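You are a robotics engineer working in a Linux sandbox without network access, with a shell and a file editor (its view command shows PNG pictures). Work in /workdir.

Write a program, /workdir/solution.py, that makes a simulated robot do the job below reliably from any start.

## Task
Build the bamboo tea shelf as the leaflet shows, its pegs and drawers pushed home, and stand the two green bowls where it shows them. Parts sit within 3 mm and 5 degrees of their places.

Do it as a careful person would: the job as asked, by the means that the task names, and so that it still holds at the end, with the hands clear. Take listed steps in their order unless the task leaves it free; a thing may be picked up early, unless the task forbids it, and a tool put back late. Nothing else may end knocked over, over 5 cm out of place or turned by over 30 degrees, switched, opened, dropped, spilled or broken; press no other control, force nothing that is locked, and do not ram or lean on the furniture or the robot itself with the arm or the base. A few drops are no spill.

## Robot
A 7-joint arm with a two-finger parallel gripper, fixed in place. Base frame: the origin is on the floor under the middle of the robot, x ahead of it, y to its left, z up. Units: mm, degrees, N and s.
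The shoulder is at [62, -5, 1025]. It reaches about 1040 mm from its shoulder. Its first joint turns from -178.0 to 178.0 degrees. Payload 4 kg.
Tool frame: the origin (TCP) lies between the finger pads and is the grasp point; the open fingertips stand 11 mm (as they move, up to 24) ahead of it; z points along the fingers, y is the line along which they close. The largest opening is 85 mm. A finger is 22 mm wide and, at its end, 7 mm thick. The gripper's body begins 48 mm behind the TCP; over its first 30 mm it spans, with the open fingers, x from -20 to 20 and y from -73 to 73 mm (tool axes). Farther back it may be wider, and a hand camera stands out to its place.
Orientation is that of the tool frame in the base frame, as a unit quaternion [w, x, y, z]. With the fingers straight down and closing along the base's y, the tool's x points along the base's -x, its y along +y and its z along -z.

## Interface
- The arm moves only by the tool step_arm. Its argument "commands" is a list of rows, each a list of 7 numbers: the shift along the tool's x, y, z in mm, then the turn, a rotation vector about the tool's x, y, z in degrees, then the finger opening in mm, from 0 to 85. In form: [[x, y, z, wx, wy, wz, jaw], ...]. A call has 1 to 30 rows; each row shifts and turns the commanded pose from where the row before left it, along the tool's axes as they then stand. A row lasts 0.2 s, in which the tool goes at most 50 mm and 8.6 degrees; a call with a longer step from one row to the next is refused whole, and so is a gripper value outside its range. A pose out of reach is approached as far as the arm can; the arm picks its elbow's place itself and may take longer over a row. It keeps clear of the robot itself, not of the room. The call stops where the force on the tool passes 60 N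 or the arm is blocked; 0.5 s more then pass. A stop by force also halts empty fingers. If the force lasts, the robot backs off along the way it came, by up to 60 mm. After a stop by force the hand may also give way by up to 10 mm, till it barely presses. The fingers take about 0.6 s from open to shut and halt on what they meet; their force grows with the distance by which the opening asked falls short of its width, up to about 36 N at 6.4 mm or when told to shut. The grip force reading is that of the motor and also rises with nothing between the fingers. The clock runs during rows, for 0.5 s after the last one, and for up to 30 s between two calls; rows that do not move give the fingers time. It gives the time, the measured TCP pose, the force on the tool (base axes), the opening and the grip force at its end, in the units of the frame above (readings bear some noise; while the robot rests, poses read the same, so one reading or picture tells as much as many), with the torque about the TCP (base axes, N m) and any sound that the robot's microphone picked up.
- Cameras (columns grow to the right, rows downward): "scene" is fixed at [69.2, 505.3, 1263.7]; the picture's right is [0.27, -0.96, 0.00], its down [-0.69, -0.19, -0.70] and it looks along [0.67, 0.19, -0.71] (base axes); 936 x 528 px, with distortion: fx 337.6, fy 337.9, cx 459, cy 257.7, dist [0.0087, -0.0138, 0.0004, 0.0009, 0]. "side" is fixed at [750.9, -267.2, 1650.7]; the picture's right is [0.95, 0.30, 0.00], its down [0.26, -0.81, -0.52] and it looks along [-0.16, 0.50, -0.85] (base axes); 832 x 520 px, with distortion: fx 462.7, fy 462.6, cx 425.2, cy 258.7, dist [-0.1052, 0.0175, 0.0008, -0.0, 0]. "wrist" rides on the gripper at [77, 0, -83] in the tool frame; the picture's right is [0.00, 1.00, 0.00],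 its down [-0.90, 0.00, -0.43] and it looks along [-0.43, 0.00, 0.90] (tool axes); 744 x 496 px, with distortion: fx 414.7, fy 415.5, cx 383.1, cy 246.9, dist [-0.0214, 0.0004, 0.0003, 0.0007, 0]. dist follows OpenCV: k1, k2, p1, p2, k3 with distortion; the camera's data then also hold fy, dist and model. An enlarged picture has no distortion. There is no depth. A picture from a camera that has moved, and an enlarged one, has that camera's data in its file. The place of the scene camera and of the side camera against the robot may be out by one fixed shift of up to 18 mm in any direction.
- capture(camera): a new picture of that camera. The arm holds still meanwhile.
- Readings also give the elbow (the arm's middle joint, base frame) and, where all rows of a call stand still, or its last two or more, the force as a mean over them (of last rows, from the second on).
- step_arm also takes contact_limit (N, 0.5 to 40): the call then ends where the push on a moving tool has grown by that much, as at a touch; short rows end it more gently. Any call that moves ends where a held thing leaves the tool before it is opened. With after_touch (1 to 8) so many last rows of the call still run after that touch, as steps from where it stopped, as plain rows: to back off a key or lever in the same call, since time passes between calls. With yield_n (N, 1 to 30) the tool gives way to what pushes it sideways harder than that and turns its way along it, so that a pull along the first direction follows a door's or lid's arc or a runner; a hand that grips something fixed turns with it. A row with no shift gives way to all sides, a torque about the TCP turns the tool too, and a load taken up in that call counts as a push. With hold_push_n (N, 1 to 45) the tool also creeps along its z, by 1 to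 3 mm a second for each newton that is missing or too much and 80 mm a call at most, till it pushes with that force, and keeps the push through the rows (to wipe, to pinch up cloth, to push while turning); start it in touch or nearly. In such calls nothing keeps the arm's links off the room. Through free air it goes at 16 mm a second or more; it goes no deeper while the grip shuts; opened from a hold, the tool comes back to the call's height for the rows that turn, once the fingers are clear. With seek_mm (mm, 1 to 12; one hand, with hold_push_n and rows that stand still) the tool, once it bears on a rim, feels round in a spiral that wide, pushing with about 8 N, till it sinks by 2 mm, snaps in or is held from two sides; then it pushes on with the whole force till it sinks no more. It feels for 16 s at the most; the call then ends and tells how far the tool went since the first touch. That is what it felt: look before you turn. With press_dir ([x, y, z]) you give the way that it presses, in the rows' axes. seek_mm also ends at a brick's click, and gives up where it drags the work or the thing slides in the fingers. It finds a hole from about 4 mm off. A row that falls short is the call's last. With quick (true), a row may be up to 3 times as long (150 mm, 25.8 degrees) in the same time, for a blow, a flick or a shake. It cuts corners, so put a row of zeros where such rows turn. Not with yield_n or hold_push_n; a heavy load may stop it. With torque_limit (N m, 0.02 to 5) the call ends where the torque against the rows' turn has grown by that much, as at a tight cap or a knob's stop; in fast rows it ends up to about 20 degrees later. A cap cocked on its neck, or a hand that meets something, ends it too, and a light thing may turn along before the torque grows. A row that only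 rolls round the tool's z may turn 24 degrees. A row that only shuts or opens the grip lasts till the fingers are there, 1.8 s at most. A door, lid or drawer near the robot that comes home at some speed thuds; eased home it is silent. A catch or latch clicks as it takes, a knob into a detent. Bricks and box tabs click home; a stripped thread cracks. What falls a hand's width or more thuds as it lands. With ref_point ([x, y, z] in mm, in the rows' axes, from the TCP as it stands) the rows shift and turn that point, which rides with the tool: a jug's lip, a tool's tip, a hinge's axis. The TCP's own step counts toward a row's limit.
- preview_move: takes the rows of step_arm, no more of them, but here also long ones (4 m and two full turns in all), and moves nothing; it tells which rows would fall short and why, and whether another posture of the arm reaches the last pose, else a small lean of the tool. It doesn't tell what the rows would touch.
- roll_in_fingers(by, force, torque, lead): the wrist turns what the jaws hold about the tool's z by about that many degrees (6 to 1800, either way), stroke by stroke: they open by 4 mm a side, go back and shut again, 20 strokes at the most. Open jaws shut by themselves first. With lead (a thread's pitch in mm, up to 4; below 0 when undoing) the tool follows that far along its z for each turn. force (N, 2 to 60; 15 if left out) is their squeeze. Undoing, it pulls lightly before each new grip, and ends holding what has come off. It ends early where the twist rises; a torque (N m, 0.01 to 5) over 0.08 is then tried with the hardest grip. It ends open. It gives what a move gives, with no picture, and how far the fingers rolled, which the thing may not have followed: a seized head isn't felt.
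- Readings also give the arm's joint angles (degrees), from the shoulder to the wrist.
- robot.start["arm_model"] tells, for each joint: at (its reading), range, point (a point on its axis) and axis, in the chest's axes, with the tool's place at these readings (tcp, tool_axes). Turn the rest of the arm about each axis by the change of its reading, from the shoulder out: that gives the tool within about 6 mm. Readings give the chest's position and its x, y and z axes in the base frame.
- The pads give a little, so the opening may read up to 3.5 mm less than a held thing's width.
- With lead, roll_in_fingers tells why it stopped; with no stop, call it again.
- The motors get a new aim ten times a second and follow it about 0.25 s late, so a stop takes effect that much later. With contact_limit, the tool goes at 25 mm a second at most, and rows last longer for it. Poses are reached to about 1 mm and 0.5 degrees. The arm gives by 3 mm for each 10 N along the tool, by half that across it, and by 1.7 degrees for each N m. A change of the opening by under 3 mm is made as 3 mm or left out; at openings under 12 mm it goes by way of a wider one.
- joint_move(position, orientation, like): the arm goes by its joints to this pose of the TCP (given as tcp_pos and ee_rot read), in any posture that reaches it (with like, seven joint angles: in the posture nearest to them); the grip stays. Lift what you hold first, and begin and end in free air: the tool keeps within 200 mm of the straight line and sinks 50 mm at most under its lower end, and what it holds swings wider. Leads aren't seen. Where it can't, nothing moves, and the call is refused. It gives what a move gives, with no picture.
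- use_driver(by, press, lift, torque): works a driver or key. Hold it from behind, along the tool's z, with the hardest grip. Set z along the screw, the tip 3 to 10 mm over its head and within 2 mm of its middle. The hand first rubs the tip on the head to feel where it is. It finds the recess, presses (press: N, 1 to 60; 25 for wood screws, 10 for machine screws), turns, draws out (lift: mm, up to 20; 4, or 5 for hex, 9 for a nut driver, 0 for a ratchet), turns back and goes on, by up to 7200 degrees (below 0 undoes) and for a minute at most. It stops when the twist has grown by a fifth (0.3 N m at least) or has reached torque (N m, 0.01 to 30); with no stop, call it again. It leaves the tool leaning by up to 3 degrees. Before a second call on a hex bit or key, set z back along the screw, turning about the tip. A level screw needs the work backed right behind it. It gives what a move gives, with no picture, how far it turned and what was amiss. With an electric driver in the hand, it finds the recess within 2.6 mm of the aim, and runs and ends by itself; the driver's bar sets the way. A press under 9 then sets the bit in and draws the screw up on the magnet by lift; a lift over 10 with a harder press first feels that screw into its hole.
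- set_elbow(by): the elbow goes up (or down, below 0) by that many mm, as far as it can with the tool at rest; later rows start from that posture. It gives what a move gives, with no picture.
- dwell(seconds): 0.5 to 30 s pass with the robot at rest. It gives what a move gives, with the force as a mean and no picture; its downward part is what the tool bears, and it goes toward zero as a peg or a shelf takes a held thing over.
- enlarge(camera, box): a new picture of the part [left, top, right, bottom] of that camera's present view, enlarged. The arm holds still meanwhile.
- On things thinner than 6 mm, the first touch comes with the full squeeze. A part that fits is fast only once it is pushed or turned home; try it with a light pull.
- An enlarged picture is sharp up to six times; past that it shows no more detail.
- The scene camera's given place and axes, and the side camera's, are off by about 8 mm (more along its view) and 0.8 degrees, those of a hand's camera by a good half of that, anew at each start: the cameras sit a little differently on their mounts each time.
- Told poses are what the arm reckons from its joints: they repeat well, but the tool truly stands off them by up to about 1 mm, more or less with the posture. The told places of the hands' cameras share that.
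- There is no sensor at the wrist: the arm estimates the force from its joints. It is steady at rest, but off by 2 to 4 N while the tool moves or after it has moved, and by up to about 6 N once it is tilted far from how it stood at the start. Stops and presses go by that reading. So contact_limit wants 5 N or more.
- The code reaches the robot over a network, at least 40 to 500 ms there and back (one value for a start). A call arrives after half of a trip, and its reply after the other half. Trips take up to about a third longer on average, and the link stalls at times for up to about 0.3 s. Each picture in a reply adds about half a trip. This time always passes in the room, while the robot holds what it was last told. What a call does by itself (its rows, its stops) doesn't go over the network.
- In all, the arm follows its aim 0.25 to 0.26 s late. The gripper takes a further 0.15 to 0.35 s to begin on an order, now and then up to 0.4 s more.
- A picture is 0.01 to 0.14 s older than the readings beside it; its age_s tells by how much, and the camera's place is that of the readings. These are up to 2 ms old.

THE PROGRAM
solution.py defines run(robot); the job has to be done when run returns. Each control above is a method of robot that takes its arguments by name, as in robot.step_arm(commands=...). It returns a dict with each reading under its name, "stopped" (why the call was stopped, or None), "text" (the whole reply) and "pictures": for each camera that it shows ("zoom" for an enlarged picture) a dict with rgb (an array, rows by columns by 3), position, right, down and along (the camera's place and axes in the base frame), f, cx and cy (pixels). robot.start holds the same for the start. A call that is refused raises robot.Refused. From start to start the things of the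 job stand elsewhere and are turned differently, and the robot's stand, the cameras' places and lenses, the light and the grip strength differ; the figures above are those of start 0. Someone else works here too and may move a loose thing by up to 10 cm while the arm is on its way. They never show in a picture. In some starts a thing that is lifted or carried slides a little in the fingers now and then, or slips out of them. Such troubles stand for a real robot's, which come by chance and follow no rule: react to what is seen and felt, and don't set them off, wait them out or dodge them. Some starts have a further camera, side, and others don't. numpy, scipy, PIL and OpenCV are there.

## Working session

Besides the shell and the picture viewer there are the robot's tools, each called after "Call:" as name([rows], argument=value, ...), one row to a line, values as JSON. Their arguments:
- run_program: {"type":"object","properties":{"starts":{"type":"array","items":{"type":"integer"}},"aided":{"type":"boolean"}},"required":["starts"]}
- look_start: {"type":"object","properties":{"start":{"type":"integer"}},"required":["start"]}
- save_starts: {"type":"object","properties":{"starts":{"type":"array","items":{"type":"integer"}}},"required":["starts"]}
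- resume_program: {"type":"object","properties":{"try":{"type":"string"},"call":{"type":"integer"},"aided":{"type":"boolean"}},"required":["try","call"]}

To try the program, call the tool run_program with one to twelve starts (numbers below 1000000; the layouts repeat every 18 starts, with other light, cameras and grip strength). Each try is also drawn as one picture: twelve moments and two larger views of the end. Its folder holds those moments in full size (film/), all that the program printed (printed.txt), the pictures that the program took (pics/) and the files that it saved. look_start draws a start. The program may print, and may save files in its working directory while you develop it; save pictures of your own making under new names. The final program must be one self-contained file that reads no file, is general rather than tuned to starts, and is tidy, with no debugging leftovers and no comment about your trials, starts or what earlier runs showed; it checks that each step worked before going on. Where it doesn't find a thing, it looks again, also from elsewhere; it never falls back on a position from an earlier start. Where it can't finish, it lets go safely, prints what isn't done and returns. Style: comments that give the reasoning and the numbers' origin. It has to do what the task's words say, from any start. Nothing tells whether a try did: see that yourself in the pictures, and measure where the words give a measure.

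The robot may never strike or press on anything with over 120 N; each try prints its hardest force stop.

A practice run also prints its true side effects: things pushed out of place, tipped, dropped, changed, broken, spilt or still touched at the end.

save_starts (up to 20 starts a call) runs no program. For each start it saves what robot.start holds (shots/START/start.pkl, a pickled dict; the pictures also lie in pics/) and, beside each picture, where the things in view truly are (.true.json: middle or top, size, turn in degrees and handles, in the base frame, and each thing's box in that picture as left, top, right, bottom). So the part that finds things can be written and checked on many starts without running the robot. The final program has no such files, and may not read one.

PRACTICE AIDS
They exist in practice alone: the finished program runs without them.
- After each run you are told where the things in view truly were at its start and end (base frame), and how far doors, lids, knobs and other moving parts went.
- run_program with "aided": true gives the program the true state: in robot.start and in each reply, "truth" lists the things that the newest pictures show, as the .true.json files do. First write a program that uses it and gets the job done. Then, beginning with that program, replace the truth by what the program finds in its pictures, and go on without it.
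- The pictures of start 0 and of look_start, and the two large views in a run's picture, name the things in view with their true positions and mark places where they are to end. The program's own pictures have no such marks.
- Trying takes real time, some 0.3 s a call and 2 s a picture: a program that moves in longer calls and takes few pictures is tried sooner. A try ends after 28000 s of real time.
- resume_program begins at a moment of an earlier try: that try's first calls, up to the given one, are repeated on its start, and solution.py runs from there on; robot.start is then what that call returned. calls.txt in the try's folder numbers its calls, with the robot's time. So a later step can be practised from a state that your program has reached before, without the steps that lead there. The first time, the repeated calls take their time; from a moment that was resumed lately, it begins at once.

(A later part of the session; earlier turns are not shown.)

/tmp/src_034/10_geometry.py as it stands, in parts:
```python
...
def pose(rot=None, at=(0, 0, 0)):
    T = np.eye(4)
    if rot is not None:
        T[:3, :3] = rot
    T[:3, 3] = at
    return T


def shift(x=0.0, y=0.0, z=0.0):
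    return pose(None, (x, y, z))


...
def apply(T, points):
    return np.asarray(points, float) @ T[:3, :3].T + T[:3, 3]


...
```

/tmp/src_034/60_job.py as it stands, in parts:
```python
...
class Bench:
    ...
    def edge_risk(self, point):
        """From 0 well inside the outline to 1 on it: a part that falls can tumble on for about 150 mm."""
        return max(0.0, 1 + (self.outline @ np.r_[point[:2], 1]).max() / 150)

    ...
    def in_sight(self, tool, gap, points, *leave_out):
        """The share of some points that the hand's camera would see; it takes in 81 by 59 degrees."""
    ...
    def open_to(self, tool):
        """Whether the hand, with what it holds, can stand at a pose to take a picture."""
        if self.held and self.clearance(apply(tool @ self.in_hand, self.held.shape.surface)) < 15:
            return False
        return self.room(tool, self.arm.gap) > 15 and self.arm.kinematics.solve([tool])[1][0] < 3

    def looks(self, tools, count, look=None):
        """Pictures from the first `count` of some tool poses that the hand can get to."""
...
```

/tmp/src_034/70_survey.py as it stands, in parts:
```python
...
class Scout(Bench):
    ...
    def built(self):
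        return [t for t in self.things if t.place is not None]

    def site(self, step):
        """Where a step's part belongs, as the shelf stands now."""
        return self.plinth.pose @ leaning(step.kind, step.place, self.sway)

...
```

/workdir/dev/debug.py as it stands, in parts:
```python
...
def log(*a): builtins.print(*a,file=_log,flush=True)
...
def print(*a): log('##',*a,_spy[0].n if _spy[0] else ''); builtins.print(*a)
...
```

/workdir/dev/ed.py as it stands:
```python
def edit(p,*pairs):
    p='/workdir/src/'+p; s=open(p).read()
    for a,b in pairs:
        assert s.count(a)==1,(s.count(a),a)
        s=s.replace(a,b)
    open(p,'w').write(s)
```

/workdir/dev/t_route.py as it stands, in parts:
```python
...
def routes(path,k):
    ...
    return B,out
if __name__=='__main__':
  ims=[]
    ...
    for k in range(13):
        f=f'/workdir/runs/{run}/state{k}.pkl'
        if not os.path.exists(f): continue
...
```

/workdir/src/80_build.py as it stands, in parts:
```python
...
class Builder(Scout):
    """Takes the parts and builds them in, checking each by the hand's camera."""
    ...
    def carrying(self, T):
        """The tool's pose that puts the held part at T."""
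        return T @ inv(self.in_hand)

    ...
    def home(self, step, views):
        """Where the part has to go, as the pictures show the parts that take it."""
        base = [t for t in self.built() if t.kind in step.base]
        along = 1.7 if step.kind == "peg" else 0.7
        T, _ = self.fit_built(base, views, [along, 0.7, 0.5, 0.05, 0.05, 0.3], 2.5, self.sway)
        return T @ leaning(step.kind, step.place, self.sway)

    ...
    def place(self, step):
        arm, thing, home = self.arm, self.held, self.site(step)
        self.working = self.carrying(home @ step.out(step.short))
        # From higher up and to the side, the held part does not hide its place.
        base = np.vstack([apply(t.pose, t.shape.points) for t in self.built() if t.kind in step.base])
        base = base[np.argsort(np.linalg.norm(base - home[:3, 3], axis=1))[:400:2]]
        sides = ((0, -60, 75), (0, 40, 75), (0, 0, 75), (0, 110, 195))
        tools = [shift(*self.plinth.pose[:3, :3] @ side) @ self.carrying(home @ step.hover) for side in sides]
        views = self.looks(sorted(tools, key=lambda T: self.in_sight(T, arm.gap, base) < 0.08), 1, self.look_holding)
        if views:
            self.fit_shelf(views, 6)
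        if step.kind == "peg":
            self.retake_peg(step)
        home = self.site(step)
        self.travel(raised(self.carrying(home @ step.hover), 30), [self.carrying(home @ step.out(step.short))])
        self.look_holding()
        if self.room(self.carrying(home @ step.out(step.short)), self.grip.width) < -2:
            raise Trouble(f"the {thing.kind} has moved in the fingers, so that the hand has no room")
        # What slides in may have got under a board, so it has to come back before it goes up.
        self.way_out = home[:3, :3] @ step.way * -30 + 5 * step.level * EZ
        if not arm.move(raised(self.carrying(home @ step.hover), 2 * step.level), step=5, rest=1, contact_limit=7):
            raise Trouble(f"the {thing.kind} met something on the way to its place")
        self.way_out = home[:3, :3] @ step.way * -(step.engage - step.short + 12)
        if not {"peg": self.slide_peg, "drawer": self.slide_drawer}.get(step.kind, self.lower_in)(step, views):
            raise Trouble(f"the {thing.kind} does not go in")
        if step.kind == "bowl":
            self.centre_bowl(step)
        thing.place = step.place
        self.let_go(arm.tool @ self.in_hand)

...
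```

```bash
cd /workdir; python3 -c "
import cv2,numpy as np
cv2.imwrite('/tmp/r.png',np.vstack([cv2.imread('/tmp/r1.png'),cv2.imread('/tmp/r2.png')]))"
```

```text
(no output)
```

View /tmp/r.png

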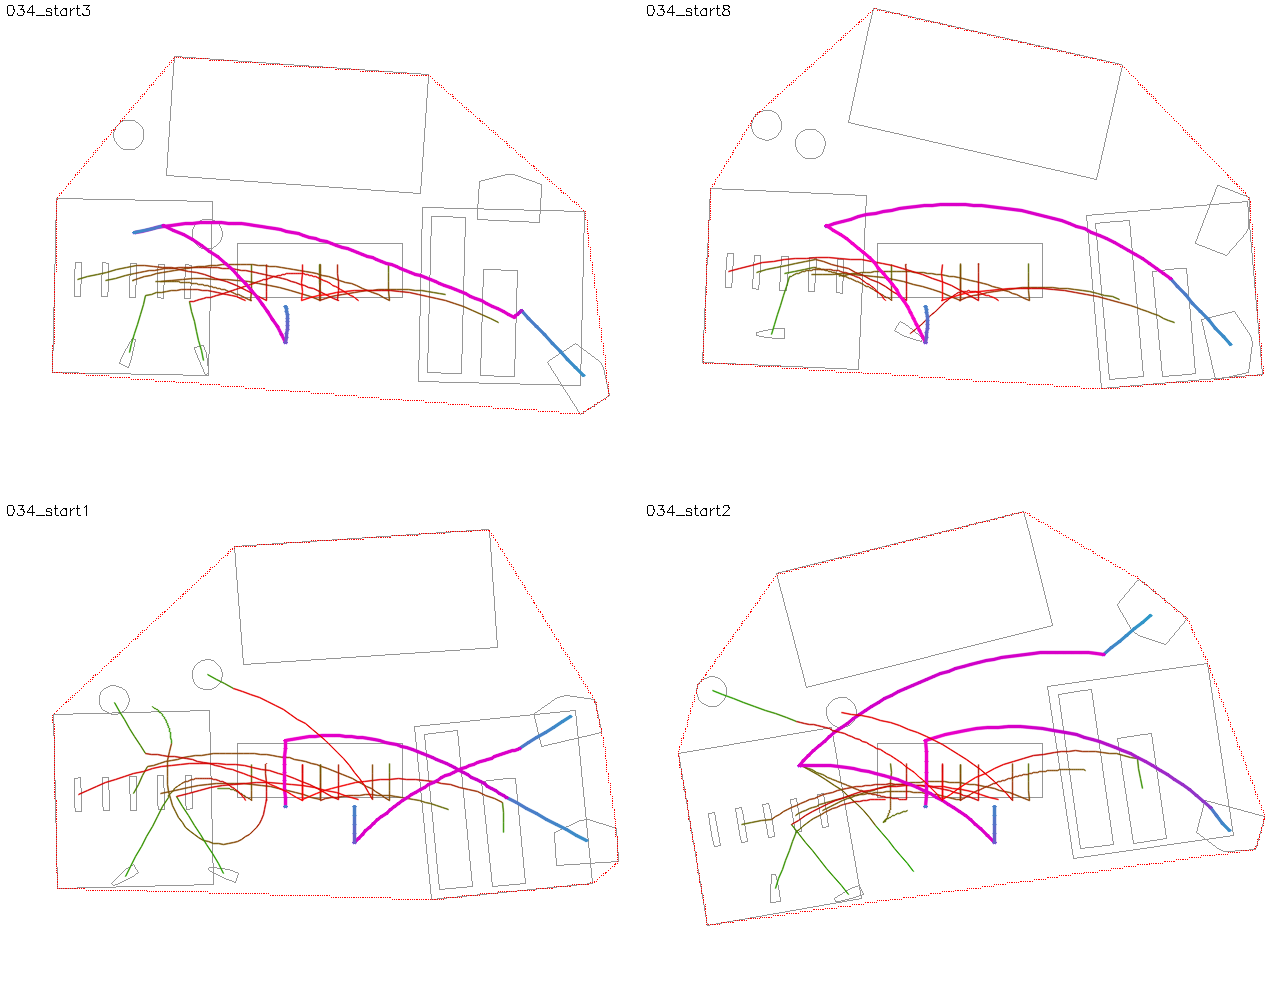

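```bash
cd /workdir; python3 - <<'E'
import glob,re,numpy as np
for D in sorted(glob.glob('runs/02[4-9]_start*')+glob.glob('runs/03*_start*')):
    try: L=open(D+'/log.txt').read().split('\n'); M={int(l.split()[0]):l for l in open(D+'/moves.txt') if l[0]!=' '}
    except: continue
    out=[]; cur=None
    for l in L:
        if l.startswith('STEP'):
            k=int(l.split()[1]); cur=dict(k=k,wl=0,z=None,tr=0,mv=[]) if k in(9,10) else None
            if cur: out.append(cur)
        elif cur:
            if 'PICK' in l: cur['z']=None; cur['w']=l.split('] ')[2].split()[0]; cur['mv']=[]
            if ' frame ' in l:
                n=int(l.split()[-1])
                if cur['z'] is None and n in M: cur['z']=round(eval(M[n].split(' p=')[1].split(' q=')[0])[2])
                cur['mv'].append(np.round(np.linalg.norm(np.array(l.split('moved [')[1].split(']')[0].split(),float)[:3]),1))
            if 'way_left' in l: cur['wl']+=1
            if 'Trouble' in l: cur['tr']+=1
    print(D,[(c['k'],c.get('w'),c['z'],c['wl'],c['tr']) for c in out if c['z']])
E
```

```text
Traceback (most recent call last):
  File "<stdin>", line 14, in <module>
TypeError: 'NoneType' object is not subscriptable
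```

```bash
cd /workdir; cat > /tmp/t2.py <<'E'
import glob,re,numpy as np
for D in sorted(glob.glob('runs/02[4-9]_start*')+glob.glob('runs/03*_start*')):
    try: L=open(D+'/log.txt').read().split('\n'); M={int(l.split()[0]):l for l in open(D+'/moves.txt') if l[0]!=' '}
    except: continue
    out=[]; cur=None
    for l in L:
        if l.startswith('STEP'):
            k=int(l.split()[1]); cur=dict(k=k,wl=0,z=None,tr=0,mv=[]) if k in(9,10) else None
            if cur: out.append(cur)
        elif cur:
            if 'PICK' in l: cur['z']=None; cur['w']=l.split('] ')[2].split()[0]; cur['mv']=[]
            if ' frame ' in l:
                n=int(l.split()[-1])
                if cur['z'] is None and n in M:
                    while ' p=None' in M[n] : n-=1
                    cur['z']=round(eval(M[n].split(' p=')[1].split(' q=')[0])[2])
            if 'way_left [' in l: cur['wl']+=1
            if 'Trouble' in l: cur['tr']+=1
    print(D,[(c['k'],c.get('w'),c['z'],c['wl'],c['tr']) for c in out if c['z']])
E
python3 /tmp/t2.py
```

```text
runs/024_start5 [(9, '14', 984, 2, 0), (10, '3.5', 993, 2, 0)]
runs/025_start12 [(9, '14', 984, 2, 0), (10, '3.5', 994, 2, 0)]
runs/025_start14 [(9, '14', 983, 2, 0), (10, '3.5', 873, 2, 0)]
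runs/025_start15 [(9, '14', 985, 2, 0), (10, '3.5', 873, 2, 0)]
runs/025_start26 [(9, '14', 864, 2, 0), (10, '3.5', 993, 2, 0)]
runs/026_start18 [(9, '14', 865, 2, 0), (10, '3.5', 995, 2, 0)]
runs/026_start19 [(9, '14', 982, 2, 0), (10, '3.5', 996, 2, 0)]
runs/026_start20 [(9, '14', 985, 2, 0), (10, None, 1029, 0, 1), (10, None, 1028, 0, 1), (10, None, 1027, 0, 1), (10, None, 1027, 0, 1), (10, None, 1027, 0, 1), (10, None, 1028, 0, 1), (10, None, 1028, 0, 1), (10, None, 1028, 0, 1), (10, None, 1028, 0, 1)]
runs/026_start21 [(9, '14', 1030, 0, 1), (9, '5', 1030, 0, 1), (9, '14', 866, 2, 0), (10, '3.5', 996, 2, 0)]
runs/027_start22 []
runs/027_start24 [(9, '14', 864, 2, 0), (10, '14', 863, 2, 0)]
runs/027_start25 [(9, '14', 865, 2, 0), (10, '3.5', 874, 2, 0)]
runs/027_start31 [(9, '14', 863, 2, 0), (10, '3.5', 873, 2, 0)]
runs/027_start38 [(9, '14', 985, 2, 0), (10, '14', 1027, 0, 1), (10, '3.5', 874, 0, 1), (10, None, 1030, 0, 1)]
runs/028_start23 [(9, '14', 983, 2, 0), (10, '3.5', 874, 2, 0)]
runs/028_start27 [(9, '14', 983, 2, 0), (10, '3.5', 873, 2, 0)]
runs/028_start28 [(9, '14', 1027, 0, 1), (9, '5', 1027, 0, 1), (9, '14', 864, 2, 0), (10, None, 1028, 0, 1), (10, None, 1028, 0, 1), (10, None, 1027, 0, 1), (10, None, 1027, 0, 1), (10, None, 1027, 0, 1), (10, None, 1028, 0, 1)]
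runs/028_start40 [(9, '14', 864, 2, 0), (10, '3.5', 1028, 0, 1), (10, '3.5', 1027, 0, 1), (10, '3.5', 874, 2, 0)]
runs/028_start56 [(9, '14', 983, 2, 0), (10, '3.5', 993, 2, 0)]
runs/029_start29 [(9, '14', 983, 2, 0), (10, '3.5', 994, 2, 0)]
runs/029_start30 [(9, '14', 982, 2, 0), (10, '3.5', 992, 2, 0)]
runs/029_start32 [(9, '14', 984, 2, 0), (10, '3.5', 1027, 0, 1), (10, '3.5', 873, 2, 0)]
runs/029_start33 []
runs/029_start34 [(9, '14', 982, 2, 0), (10, '3.5', 874, 2, 0)]
runs/029_start46 [(9, '14', 862, 2, 0), (10, '3.5', 872, 2, 0)]
runs/030_start28 [(9, '14', 865, 2, 0), (10, '3.5', 874, 2, 0)]
runs/030_start29 []
runs/030_start30 [(9, '14', 982, 2, 0), (10, '3.5', 994, 2, 0)]
runs/030_start32 []
runs/030_start33 []
runs/030_start34 [(9, '14', 983, 2, 0), (10, '3.5', 873, 2, 0)]
runs/031_start32 []
runs/032_start29 []
runs/033_start33 []
runs/034_start1 [(9, '14', 1028, 0, 1), (9, '14', 984, 2, 0), (10, '5', 872, 2, 0)]
runs/034_start2 [(9, '14', 1028, 0, 1), (9, '14', 984, 2, 0), (10, '3.5', 873, 2, 0)]
runs/034_start3 [(9, '14', 1027, 0, 1), (9, '14', 1028, 0, 1), (9, '14', 862, 2, 0), (10, None, 1027, 0, 1), (10, None, 1027, 0, 1)]
runs/034_start4 [(9, '14', 1028, 0, 1), (9, '14', 866, 2, 0), (10, '14', 862, 2, 0)]
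runs/034_start5 [(9, '14', 866, 2, 0), (10, '3.5', 994, 2, 0)]
runs/034_start6 []
runs/034_start7 [(9, '14', 1027, 0, 1), (9, '14', 865, 2, 0), (10, '14', 1028, 0, 1), (10, '3.5', 994, 2, 0)]
runs/034_start8 [(9, '56', 1026, 0, 1), (9, '14', 1027, 0, 1), (9, '14', 864, 2, 0), (10, None, 1027, 0, 1), (10, None, 1028, 0, 1)]
```

```bash
cd /workdir; python3 - <<'E'
exec(open('/workdir/dev/ed.py').read())
edit('80_build.py',("""        # From higher up and to the side, the held part does not hide its place.
""","""        # From higher up and to the side, the held part does not hide its place. It should stay well over the table.
"""),("""        tools = [shift(*self.plinth.pose[:3, :3] @ side) @ self.carrying(home @ step.hover) for side in sides]
        views = self.looks(sorted(tools, key=lambda T: self.in_sight(T, arm.gap, base) < 0.08), 1, self.look_holding)
""","""        spots = [shift(*self.plinth.pose[:3, :3] @ side) @ home @ step.hover for side in sides]
        spots.sort(key=lambda T: (self.in_sight(self.carrying(T), arm.gap, base) < 0.08, self.edge_risk(T[:3, 3]) > 0.25))
        views = self.looks([self.carrying(T) for T in spots], 1, self.look_holding)
"""))
E
(OMP_NUM_THREADS=1 python3 dev/t_route.py /tmp/r1.png 034_start3 034_start8 034_start6 > /tmp/r1.txt 2>&1 &  OMP_NUM_THREADS=1 python3 dev/t_route.py /tmp/r2.png 034_start4 034_start7 034_start5 > /tmp/r2.txt 2>&1; wait); sleep 20; cat /tmp/r1.txt /tmp/r2.txt | grep -E "drawer|peg|rror"; python3 -c "
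import cv2,numpy as np
cv2.imwrite('/tmp/r.png',np.vstack([cv2.imread('/tmp/r1.png')[:500],cv2.imread('/tmp/r2.png')[:500],np.hstack([cv2.imread('/tmp/r1.png')[500:,:640],cv2.imread('/tmp/r2.png')[500:,:640]])]))"
```

```text
034_start3 7 peg len 360 top 238 ymin -138 risk mean 0.12 max 0.72 t 1
034_start3 8 peg len 555 top 238 ymin -150 risk mean 0.11 max 0.73 t 1
034_start3 9 drawer len 1133 top 225 ymin -176 risk mean 0.10 max 0.73 t 26
034_start3 9 drawer len 673 top 229 ymin -121 risk mean 0.13 max 0.46 t 26
034_start8 7 peg len 367 top 238 ymin -107 risk mean 0.12 max 0.64 t 0
034_start8 8 peg len 341 top 238 ymin -106 risk mean 0.34 max 0.53 t 0
034_start8 9 drawer len 1072 top 225 ymin -125 risk mean 0.06 max 0.67 t 25
034_start8 9 drawer len 654 top 251 ymin -121 risk mean 0.22 max 0.62 t 25
034_start6 7 peg len 234 top 238 ymin -85 risk mean 0.23 max 0.29 t 1
034_start4 7 peg len 348 top 238 ymin -91 risk mean 0.38 max 0.82 t 1
034_start4 8 peg len 557 top 238 ymin -50 risk mean 0.02 max 0.33 t 1
034_start4 9 drawer len 677 top 161 ymin -351 risk mean 0.30 max 0.67 t 18
034_start4 10 drawer len 920 top 311 ymin -200 risk mean 0.37 max 1.05 t 17
034_start4 10 drawer len 1056 top 357 ymin -121 risk mean 0.05 max 0.24 t 17
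034_start7 7 peg len 408 top 238 ymin -168 risk mean 0.16 max 0.89 t 0
034_start7 8 peg len 425 top 238 ymin -143 risk mean 0.18 max 0.63 t 0
034_start7 9 drawer len 262 top 80 ymin -165 risk mean 0.36 max 0.76 t 27
034_start7 9 drawer len 919 top 228 ymin -172 risk mean 0.25 max 0.79 t 27
034_start7 10 drawer len 1009 top 279 ymin -144 risk mean 0.14 max 0.50 t 16
034_start7 10 drawer len 830 top 277 ymin -121 risk mean 0.27 max 0.50 t 16
034_start5 7 peg len 433 top 238 ymin -135 risk mean 0.16 max 0.80 t 0
034_start5 8 peg len 626 top 238 ymin -162 risk mean 0.12 max 0.95 t 0
034_start5 9 drawer len 898 top 237 ymin -87 risk mean 0.10 max 0.75 t 13
034_start5 10 drawer len 1114 top 265 ymin 66 risk mean 0.04 max 0.76 t 8
034_start5 10 drawer len 746 top 237 ymin -60 risk mean 0.04 max 0.18 t 8
```

View /tmp/r.png

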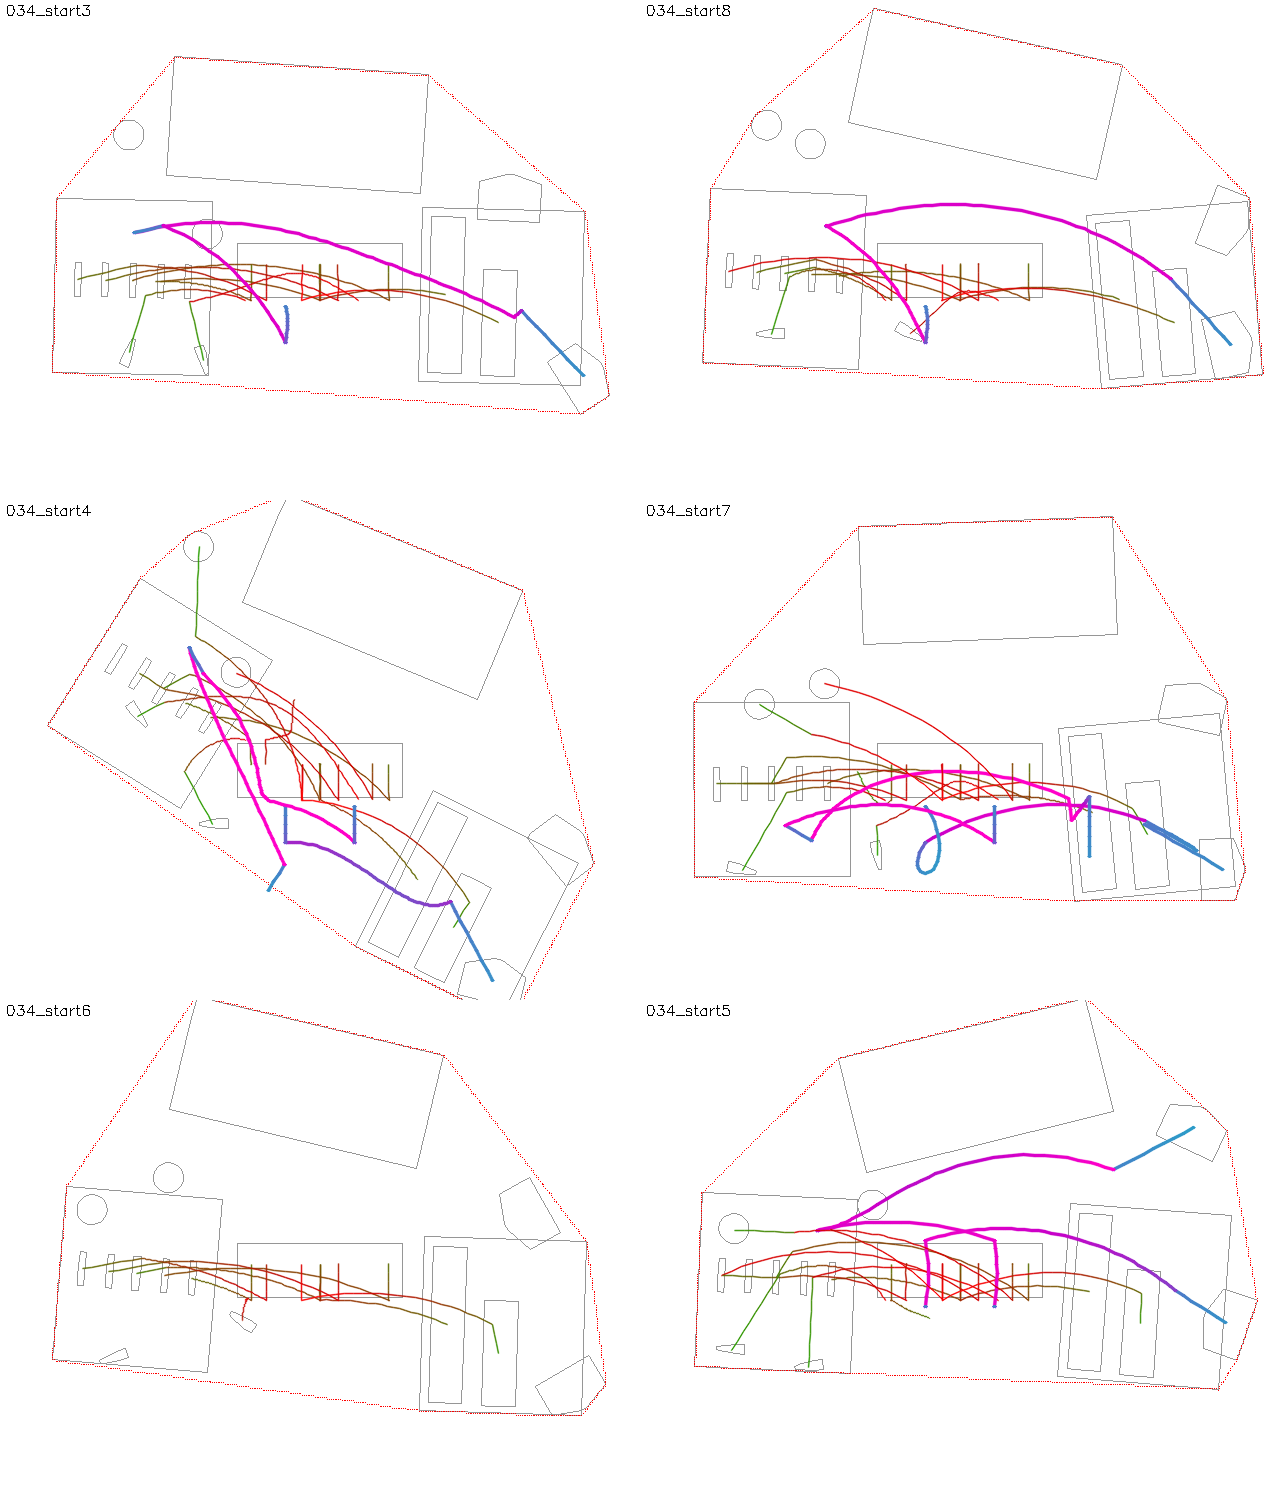

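```bash
cd /workdir; cat > /tmp/t3.py <<'E'
src=open('/workdir/dev/t_route.py').read().split("if __name__")[0]; exec(src)
def place(self,step):
    arm=self.arm; home=self.site(step)
    base = np.vstack([apply(t.pose, t.shape.points) for t in self.built() if t.kind in step.base])
    base = base[np.argsort(np.linalg.norm(base - home[:3, 3], axis=1))[:400:2]]
    o=[]
    for side in ((0, -60, 75), (0, -30, 75),(0,-25,50),(0, -20, 110), (0, 0, 150), (0,0,195),(0, 50, 195), (0, 110, 195)):
        T=shift(*self.plinth.pose[:3, :3] @ side) @ home @ step.hover; tool=self.carrying(T)
        o.append('%.2f %d r%.2f'%(self.in_sight(tool,arm.gap,base),self.open_to(tool),self.edge_risk(T[:3,3])))
    print(run,k,self.grip.width,' | '.join(o),flush=True)
Builder.place=place
for run in sys.argv[1:]:
    for k in (9,10):
        f=f'/workdir/runs/{run}/state{k}.pkl'
        if os.path.exists(f): routes(f,k)
E
(OMP_NUM_THREADS=1 python3 /tmp/t3.py 034_start3 034_start8 034_start1 034_start2 029_start46 > /tmp/r1.txt 2>&1 &  OMP_NUM_THREADS=1 python3 /tmp/t3.py 034_start4 034_start7 034_start5 029_start29 029_start30 > /tmp/r2.txt 2>&1; wait); sleep 5; cat /tmp/r1.txt /tmp/r2.txt
```

```text
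034_start3 9 14 0.17 1 r0.40 | 0.05 1 r0.20 | 0.10 1 r0.17 | 0.01 1 r0.14 | 0.00 1 r0.01 | 0.00 1 r0.01 | 0.00 1 r0.00 | 0.00 1 r0.00
034_start8 9 14 0.14 1 r0.56 | 0.07 1 r0.36 | 0.11 1 r0.33 | 0.01 1 r0.29 | 0.00 1 r0.16 | 0.00 1 r0.16 | 0.00 1 r0.00 | 0.00 1 r0.00
034_start1 9 14 0.00 1 r0.36 | 0.00 1 r0.16 | 0.00 1 r0.13 | 0.00 1 r0.10 | 0.17 0 r0.00 | 0.22 1 r0.00 | 0.23 1 r0.00 | 0.21 1 r0.00
034_start1 10 5 0.23 1 r0.34 | 0.07 1 r0.14 | 0.08 1 r0.10 | 0.03 1 r0.07 | 0.00 0 r0.00 | 0.00 1 r0.00 | 0.00 1 r0.00 | 0.02 1 r0.00
034_start2 9 14 0.00 1 r0.37 | 0.00 1 r0.17 | 0.00 1 r0.13 | 0.00 1 r0.10 | 0.18 1 r0.00 | 0.24 1 r0.00 | 0.27 1 r0.00 | 0.23 1 r0.00
034_start2 10 3.5 0.00 1 r0.47 | 0.04 1 r0.27 | 0.06 1 r0.24 | 0.09 1 r0.20 | 0.14 1 r0.07 | 0.10 1 r0.07 | 0.20 1 r0.00 | 0.06 1 r0.00
029_start46 9 14 0.17 1 r0.41 | 0.05 1 r0.21 | 0.12 1 r0.18 | 0.01 1 r0.15 | 0.00 1 r0.01 | 0.00 1 r0.01 | 0.00 1 r0.00 | 0.00 1 r0.00
029_start46 10 3.5 0.00 1 r0.27 | 0.07 1 r0.07 | 0.08 1 r0.04 | 0.15 1 r0.01 | 0.12 1 r0.00 | 0.12 1 r0.00 | 0.17 1 r0.00 | 0.04 1 r0.00
034_start4 9 14 0.17 1 r0.47 | 0.07 1 r0.31 | 0.14 1 r0.28 | 0.01 1 r0.25 | 0.00 1 r0.14 | 0.00 1 r0.14 | 0.00 1 r0.00 | 0.00 1 r0.00
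034_start4 10 14 0.13 1 r0.02 | 0.04 1 r0.00 | 0.07 1 r0.00 | 0.02 1 r0.00 | 0.00 1 r0.00 | 0.00 1 r0.00 | 0.01 1 r0.00 | 0.01 1 r0.00
034_start7 9 14 0.14 1 r0.39 | 0.04 1 r0.19 | 0.10 1 r0.16 | 0.03 1 r0.13 | 0.00 1 r0.00 | 0.00 1 r0.00 | 0.00 1 r0.00 | 0.00 1 r0.00
034_start7 10 14 0.15 1 r0.34 | 0.06 1 r0.14 | 0.09 1 r0.11 | 0.04 1 r0.08 | 0.00 1 r0.00 | 0.00 1 r0.00 | 0.00 1 r0.00 | 0.02 1 r0.00
034_start5 9 14 0.02 1 r0.56 | 0.23 1 r0.36 | 0.26 1 r0.32 | 0.01 1 r0.29 | 0.00 1 r0.16 | 0.00 1 r0.16 | 0.00 1 r0.00 | 0.00 1 r0.00
034_start5 10 3.5 0.00 1 r0.53 | 0.05 1 r0.33 | 0.06 1 r0.29 | 0.06 1 r0.26 | 0.08 1 r0.13 | 0.10 1 r0.13 | 0.27 1 r0.00 | 0.09 1 r0.00
029_start29 9 14 0.00 1 r0.32 | 0.00 1 r0.12 | 0.00 1 r0.09 | 0.00 1 r0.05 | 0.17 1 r0.00 | 0.23 1 r0.00 | 0.23 1 r0.00 | 0.21 1 r0.00
029_start29 10 3.5 0.00 1 r0.23 | 0.07 1 r0.03 | 0.07 1 r0.00 | 0.12 1 r0.00 | 0.14 1 r0.00 | 0.10 1 r0.00 | 0.23 1 r0.00 | 0.10 1 r0.00
029_start30 9 14 0.00 1 r0.57 | 0.00 1 r0.37 | 0.00 1 r0.34 | 0.00 1 r0.31 | 0.17 1 r0.18 | 0.22 1 r0.18 | 0.24 1 r0.00 | 0.20 1 r0.00
029_start30 10 3.5 0.00 1 r0.39 | 0.06 1 r0.20 | 0.06 1 r0.16 | 0.10 1 r0.13 | 0.14 1 r0.00 | 0.10 1 r0.00 | 0.24 1 r0.00 | 0.09 1 r0.00
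```

```bash
cd /workdir; python3 - <<'E'
exec(open('/workdir/dev/ed.py').read())
edit('80_build.py',("""        sides = ((0, -60, 75), (0, 40, 75), (0, 0, 75), (0, 110, 195))
""","""        sides = ((0, -60, 75), (0, 40, 75), (0, 0, 75), (0, 50, 195), (0, -25, 50), (0, 110, 195))
"""),("""self.edge_risk(T[:3, 3]) > 0.25))""","""max(self.edge_risk(T[:3, 3]), 0.25)))"""))
E
(OMP_NUM_THREADS=1 python3 dev/t_route.py /tmp/r1.png 034_start3 034_start8 > /tmp/r1.txt 2>&1 &  OMP_NUM_THREADS=1 python3 dev/t_route.py /tmp/r2.png 034_start4 034_start7 > /tmp/r2.txt 2>&1; wait); sleep 10; cat /tmp/r1.txt /tmp/r2.txt | grep -E "drawer|peg|rror"; python3 -c "
import cv2,numpy as np
cv2.imwrite('/tmp/r.png',np.vstack([cv2.imread('/tmp/r1.png')[:500],cv2.imread('/tmp/r2.png')[:500]]))"
```

```text
034_start3 7 peg len 360 top 238 ymin -138 risk mean 0.12 max 0.72 t 0
034_start3 8 peg len 555 top 238 ymin -150 risk mean 0.11 max 0.73 t 0
034_start3 9 drawer len 1133 top 225 ymin -176 risk mean 0.10 max 0.73 t 27
034_start3 9 drawer len 669 top 242 ymin -86 risk mean 0.07 max 0.23 t 27
034_start8 7 peg len 367 top 238 ymin -107 risk mean 0.12 max 0.64 t 1
034_start8 8 peg len 341 top 238 ymin -106 risk mean 0.34 max 0.53 t 0
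034_start8 9 drawer len 1072 top 225 ymin -125 risk mean 0.06 max 0.67 t 28
034_start8 9 drawer len 608 top 244 ymin -86 risk mean 0.13 max 0.38 t 28
034_start4 7 peg len 348 top 238 ymin -91 risk mean 0.38 max 0.82 t 1
034_start4 8 peg len 557 top 238 ymin -50 risk mean 0.02 max 0.33 t 1
034_start4 9 drawer len 742 top 201 ymin -351 risk mean 0.22 max 0.67 t 19
034_start4 10 drawer len 920 top 311 ymin -200 risk mean 0.37 max 1.05 t 20
034_start4 10 drawer len 1056 top 357 ymin -121 risk mean 0.05 max 0.24 t 20
034_start7 7 peg len 408 top 238 ymin -168 risk mean 0.16 max 0.89 t 0
034_start7 8 peg len 425 top 238 ymin -143 risk mean 0.18 max 0.63 t 1
034_start7 9 drawer len 262 top 80 ymin -165 risk mean 0.36 max 0.76 t 32
034_start7 9 drawer len 979 top 247 ymin -152 risk mean 0.17 max 0.66 t 32
034_start7 10 drawer len 1009 top 279 ymin -144 risk mean 0.14 max 0.50 t 18
034_start7 10 drawer len 839 top 292 ymin -118 risk mean 0.18 max 0.50 t 18
```

View /tmp/r.png

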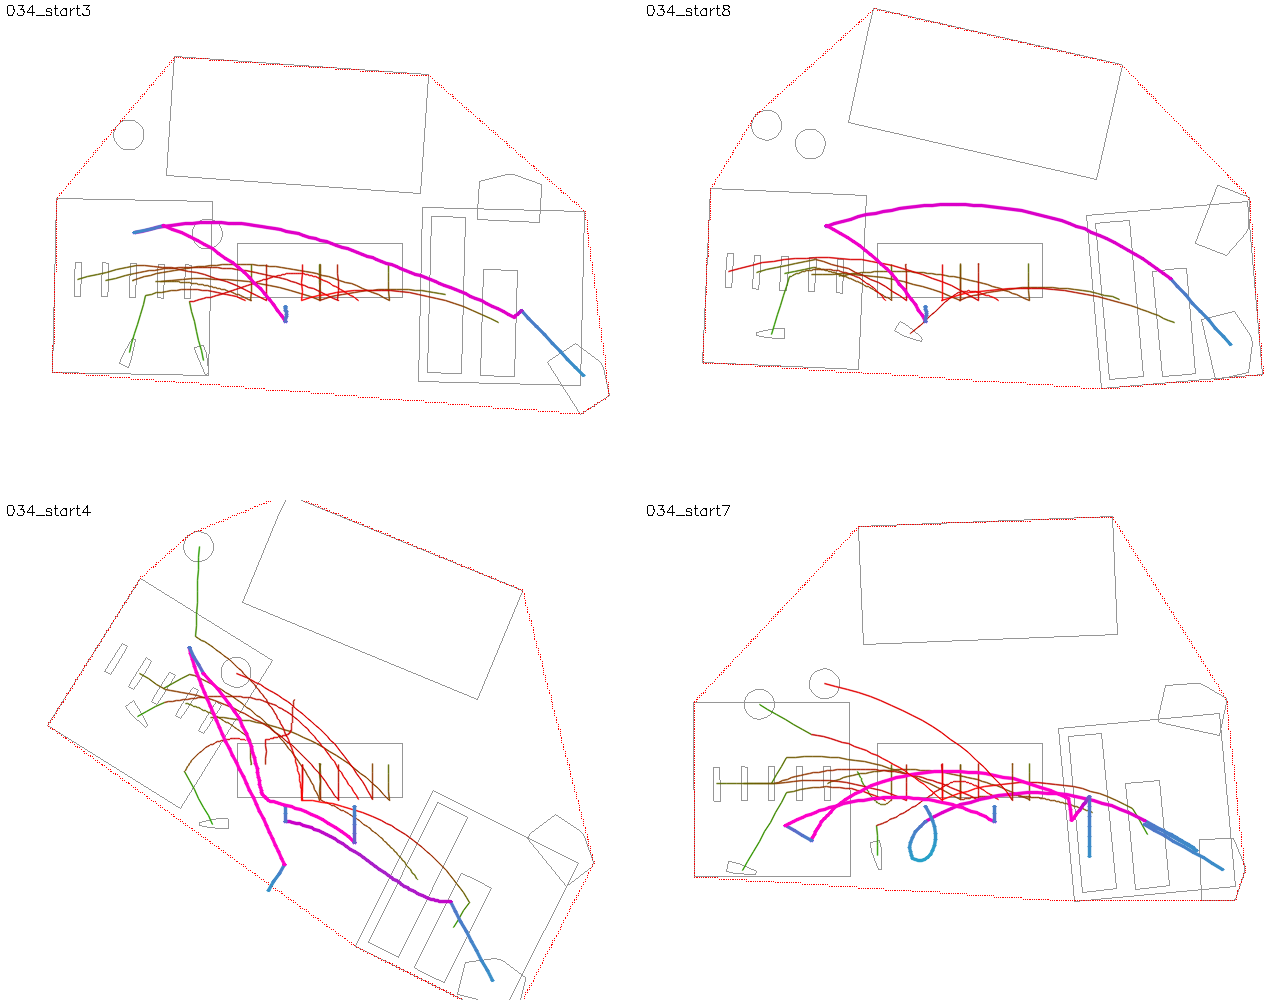

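```bash
cd /workdir; cat > dev/resume.py <<'E'
RESUME=None; RESUMES=[('034_start4','_i878',878,12)]
E
echo "BUDGET=2600; LIMIT=9000" > dev/big.py; dev/build.sh dev/debug.py dev/resume.py dev/exp5.py dev/big.py; grep -n "^878 " runs/034_start4/moves.txt; cat src/10_geometry.py
```

```text
built
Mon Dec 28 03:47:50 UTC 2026
1259:878 step_arm rows=9 {} t=1376.5 p=[348.8, -39.9, 1053.3] q=[-0.002, 0.482, 0.876, 0.0] F=[-1.1, 0.4, 1.2] M=[0.06, -0.2, -0.06] gap=85.2 gf=0.0 j=[14.3, -2.2, 21.8, 107.3, 0.8, 75.0, 129.5] 
import collections
import contextlib
import functools
import itertools

import cv2
import numpy as np
from scipy import ndimage
from scipy.spatial import ConvexHull, cKDTree
from scipy.spatial.transform import Rotation

# ------------------------------------------------------------------ poses
# A pose is a 4 x 4 matrix; lengths are mm, angles degrees.

EX, EY, EZ = np.eye(3)


def unit(v):
    v = np.asarray(v, float)
    return v / np.maximum(np.linalg.norm(v, axis=-1, keepdims=True), 1e-12)


def pose(rot=None, at=(0, 0, 0)):
    T = np.eye(4)
    if rot is not None:
        T[:3, :3] = rot
    T[:3, 3] = at
    return T


def shift(x=0.0, y=0.0, z=0.0):
    return pose(None, (x, y, z))


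def turn(axis, degrees):
    return pose(Rotation.from_rotvec(unit(axis) * np.radians(degrees)).as_matrix())


def raised(T, height):
    return shift(z=height) @ T


def backed(T, way):
    return T @ shift(z=-way)


def inv(T):
    return pose(T[:3, :3].T, -T[:3, :3].T @ T[:3, 3])


def apply(T, points):
    return np.asarray(points, float) @ T[:3, :3].T + T[:3, 3]


def rotvec(R):
    return np.degrees(Rotation.from_matrix(R[:3, :3]).as_rotvec())


def small_pose(d):
    """The pose of a shift d[:3] and a rotation vector d[3:]."""
    return pose(Rotation.from_rotvec(np.radians(d[3:])).as_matrix(), d[:3])


def difference(A, B):
    """Shift and rotation vector that lead from pose A to pose B, in A's axes."""
    D = inv(A) @ B
    return np.r_[D[:3, 3], rotvec(D)]


def distance(A, B):
    d = difference(A, B)
    return np.linalg.norm(d[:3]), np.linalg.norm(d[3:])


def blend(path, step):
    """The poses of a path, with more between them so that they lie a step (or a quarter as many degrees) apart."""
    poses = [path[0]]
    for A, B in zip(path, path[1:]):
        d = difference(A, B)
        count = int(max(np.linalg.norm(d[:3]), 4 * np.linalg.norm(d[3:])) / step) + 1
        poses += [A @ small_pose(d * (i + 1) / count) for i in range(count)]
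    return poses


def heading(v):
    return np.degrees(np.arctan2(v[1], v[0]))


def lean(T):
    """The angle between a pose's z axis and the vertical."""
    return np.degrees(np.arccos(np.clip(T[2, 2], -1, 1)))


def wrap(degrees):
    return (degrees + 180) % 360 - 180


# ------------------------------------------------------------------ shapes

def box(x0, x1, y0, y1, z0, z1):
    return np.array(list(itertools.product((x0, x1), (y0, y1), (z0, z1))), float)


def prism(outline, axis, lo, hi):
    """A convex outline, given in the two other axes, drawn out along an axis."""
    return np.vstack([np.insert(np.array(outline, float), axis, end, axis=1) for end in (lo, hi)])


def ring(radius, level, axis=2, centre=(0, 0), sides=32):
    a = np.arange(sides) * 2 * np.pi / sides
    flat = np.c_[np.cos(a), np.sin(a)] * radius + centre
    return np.insert(flat, axis, level, axis=1)


def slotted(x0, x1, y0, y1, z0, z1, slots, y_mid, width, length):
    """A board with through slots across it at the x places `slots`, as boxes."""
    a, b = y_mid - length / 2, y_mid + length / 2
    cuts = [x0] + [x + s * width / 2 for x in slots for s in (-1, 1)] + [x1]
    return [box(x0, x1, y0, a, z0, z1), box(x0, x1, b, y1, z0, z1)] + [
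        box(lo, hi, a, b, z0, z1) for lo, hi in zip(cuts[::2], cuts[1::2])]


def skin(pieces, spacing):
    """Points about `spacing` apart all over the surfaces of convex pieces."""
    points = []
    for piece in pieces:
        for a, b, c in piece[ConvexHull(piece).simplices]:
            n = int(max(np.linalg.norm(b - a), np.linalg.norm(c - a), np.linalg.norm(c - b)) / spacing) + 1
            i, j = np.nonzero(np.add.outer(np.arange(n + 1), np.arange(n + 1)) <= n)
            points.append(a + np.outer(i / n, b - a) + np.outer(j / n, c - a))
    points = np.vstack(points)
    return points[np.unique(np.round(points / (0.7 * spacing)), axis=0, return_index=True)[1]]


class Shape:
    """A rigid thing as a union of convex pieces, each with a colour.

    It knows the points along its visible edges (for fitting it to pictures),
    which sight lines it blocks and how near a point is to it.
    """

    def __init__(self, pieces, spacing=2.0, circles=()):
        self.colours = [c for c, _ in pieces]
        self.pieces = [np.asarray(v, float) for _, v in pieces]
        self.corners = np.vstack(self.pieces)
        self.lo, self.hi = self.corners.min(0), self.corners.max(0)
        self.middle = (self.lo + self.hi) / 2
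        self.radius = np.linalg.norm(self.corners - self.middle, axis=1).max()
        hulls = [ConvexHull(v) for v in self.pieces]
        self.planes = [np.unique(np.round(h.equations, 6), axis=0) for h in hulls]
        if spacing:
            self._sample_edges(hulls, spacing, circles)

    def _sample_edges(self, hulls, spacing, circles):
        rows = []
        for hull in hulls:
            for i, simplex in enumerate(hull.simplices):
                for k, j in enumerate(hull.neighbors[i]):
                    n1, n2 = hull.equations[i, :3], hull.equations[j, :3]
                    if j < i or n1 @ n2 > 0.9999:
                        continue
                    a, b = hull.points[np.delete(simplex, k)]
                    count = max(1, int(np.linalg.norm(b - a) / spacing))
                    for t in (np.arange(count) + 0.5) / count:
                        rows.append(np.r_[a + t * (b - a), unit(b - a), n1, n2])
        rows = np.array(rows)
        # Seams between pieces are no edges: round a true edge the solid fills
        # clearly less, or clearly more, than half a circle.
        a = (np.arange(24) + 0.5) * np.pi / 12
        u, v = rows[:, 6:9], np.cross(rows[:, 3:6], rows[:, 6:9])
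        probes = rows[:, None, :3] + 0.2 * (np.cos(a)[:, None] * u[:, None] + np.sin(a)[:, None] * v[:, None])
        filled = (self.gap(probes.reshape(-1, 3)) < 0).reshape(len(rows), -1).mean(1)
        # The facets of a round piece show only where they form its outline.
        facet = (np.sum(rows[:, 6:9] * rows[:, 9:12], 1) > 0.9) & (filled < 0.55)
        keep = facet | (filled < 0.42) | ((filled > 0.58) & (filled < 0.95))
        rows, facet, hollow = rows[keep], facet[keep], filled[keep] > 0.58
        # Sharp edges are eased by about half a millimetre, so they show a little inside the corner.
        rows[:, :3] -= 0.12 * (rows[:, 6:9] + rows[:, 9:12]) * ~(facet | hollow)[:, None]
        for circle in circles:
            along = unit(np.roll(circle, -1, 0) - np.roll(circle, 1, 0))
            rows = np.vstack([rows, np.c_[circle, along, np.zeros((len(circle), 6))]])
            facet, hollow = (np.r_[flag, np.zeros(len(circle), bool)] for flag in (facet, hollow))
        self.points, self.along = rows[:, :3], rows[:, 3:6]
        self.normal_a, self.normal_b = rows[:, 6:9], rows[:, 9:12]
        self.facet, self.hollow = facet, hollow

    @staticmethod
    def union(placed):
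        """One shape out of several, each at a pose."""
        whole = Shape([(c, apply(T, v)) for shape, T in placed for c, v in zip(shape.colours, shape.pieces)], 0)
        whole.points = np.vstack([apply(T, shape.points) for shape, T in placed])
        for name in ("along", "normal_a", "normal_b"):
            setattr(whole, name, np.vstack([getattr(shape, name) @ T[:3, :3].T for shape, T in placed]))
        for name in ("facet", "hollow"):
            setattr(whole, name, np.concatenate([getattr(shape, name) for shape, _ in placed]))
        return whole

    def surface(self):
        return skin(self.pieces, 5)

    def gap(self, points):
        """How far points lie outside (below 0: inside); near corners it errs low."""
        return np.min([(points @ p[:, :3].T + p[:, 3]).max(1) for p in self.planes], axis=0)

    def blocks(self, points, eye, grow=-0.2):
        """Which of the lines from points to the eye pass through the shape."""
        rays = eye - points
        t = np.clip(np.sum((self.middle - points) * rays, 1) / np.sum(rays * rays, 1), 0, 1)
        near = np.linalg.norm(points + t[:, None] * rays - self.middle, axis=1) < self.radius + 2 * max(grow, 0)
        hit = np.zeros(len(points), bool)
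        if not near.any():
            return hit
        points, rays = points[near], rays[near]
        for p in self.planes:
            height, rate = points @ p[:, :3].T + p[:, 3] - grow, rays @ p[:, :3].T
            rate = np.where(np.abs(rate) < 1e-9, 1e-9, rate)
            cross = -height / rate
            enter = np.where(rate < 0, cross, 0).max(1).clip(0)
            leave = np.where(rate > 0, cross, 1).min(1)
            hit[near] |= enter < leave
        return hit
```

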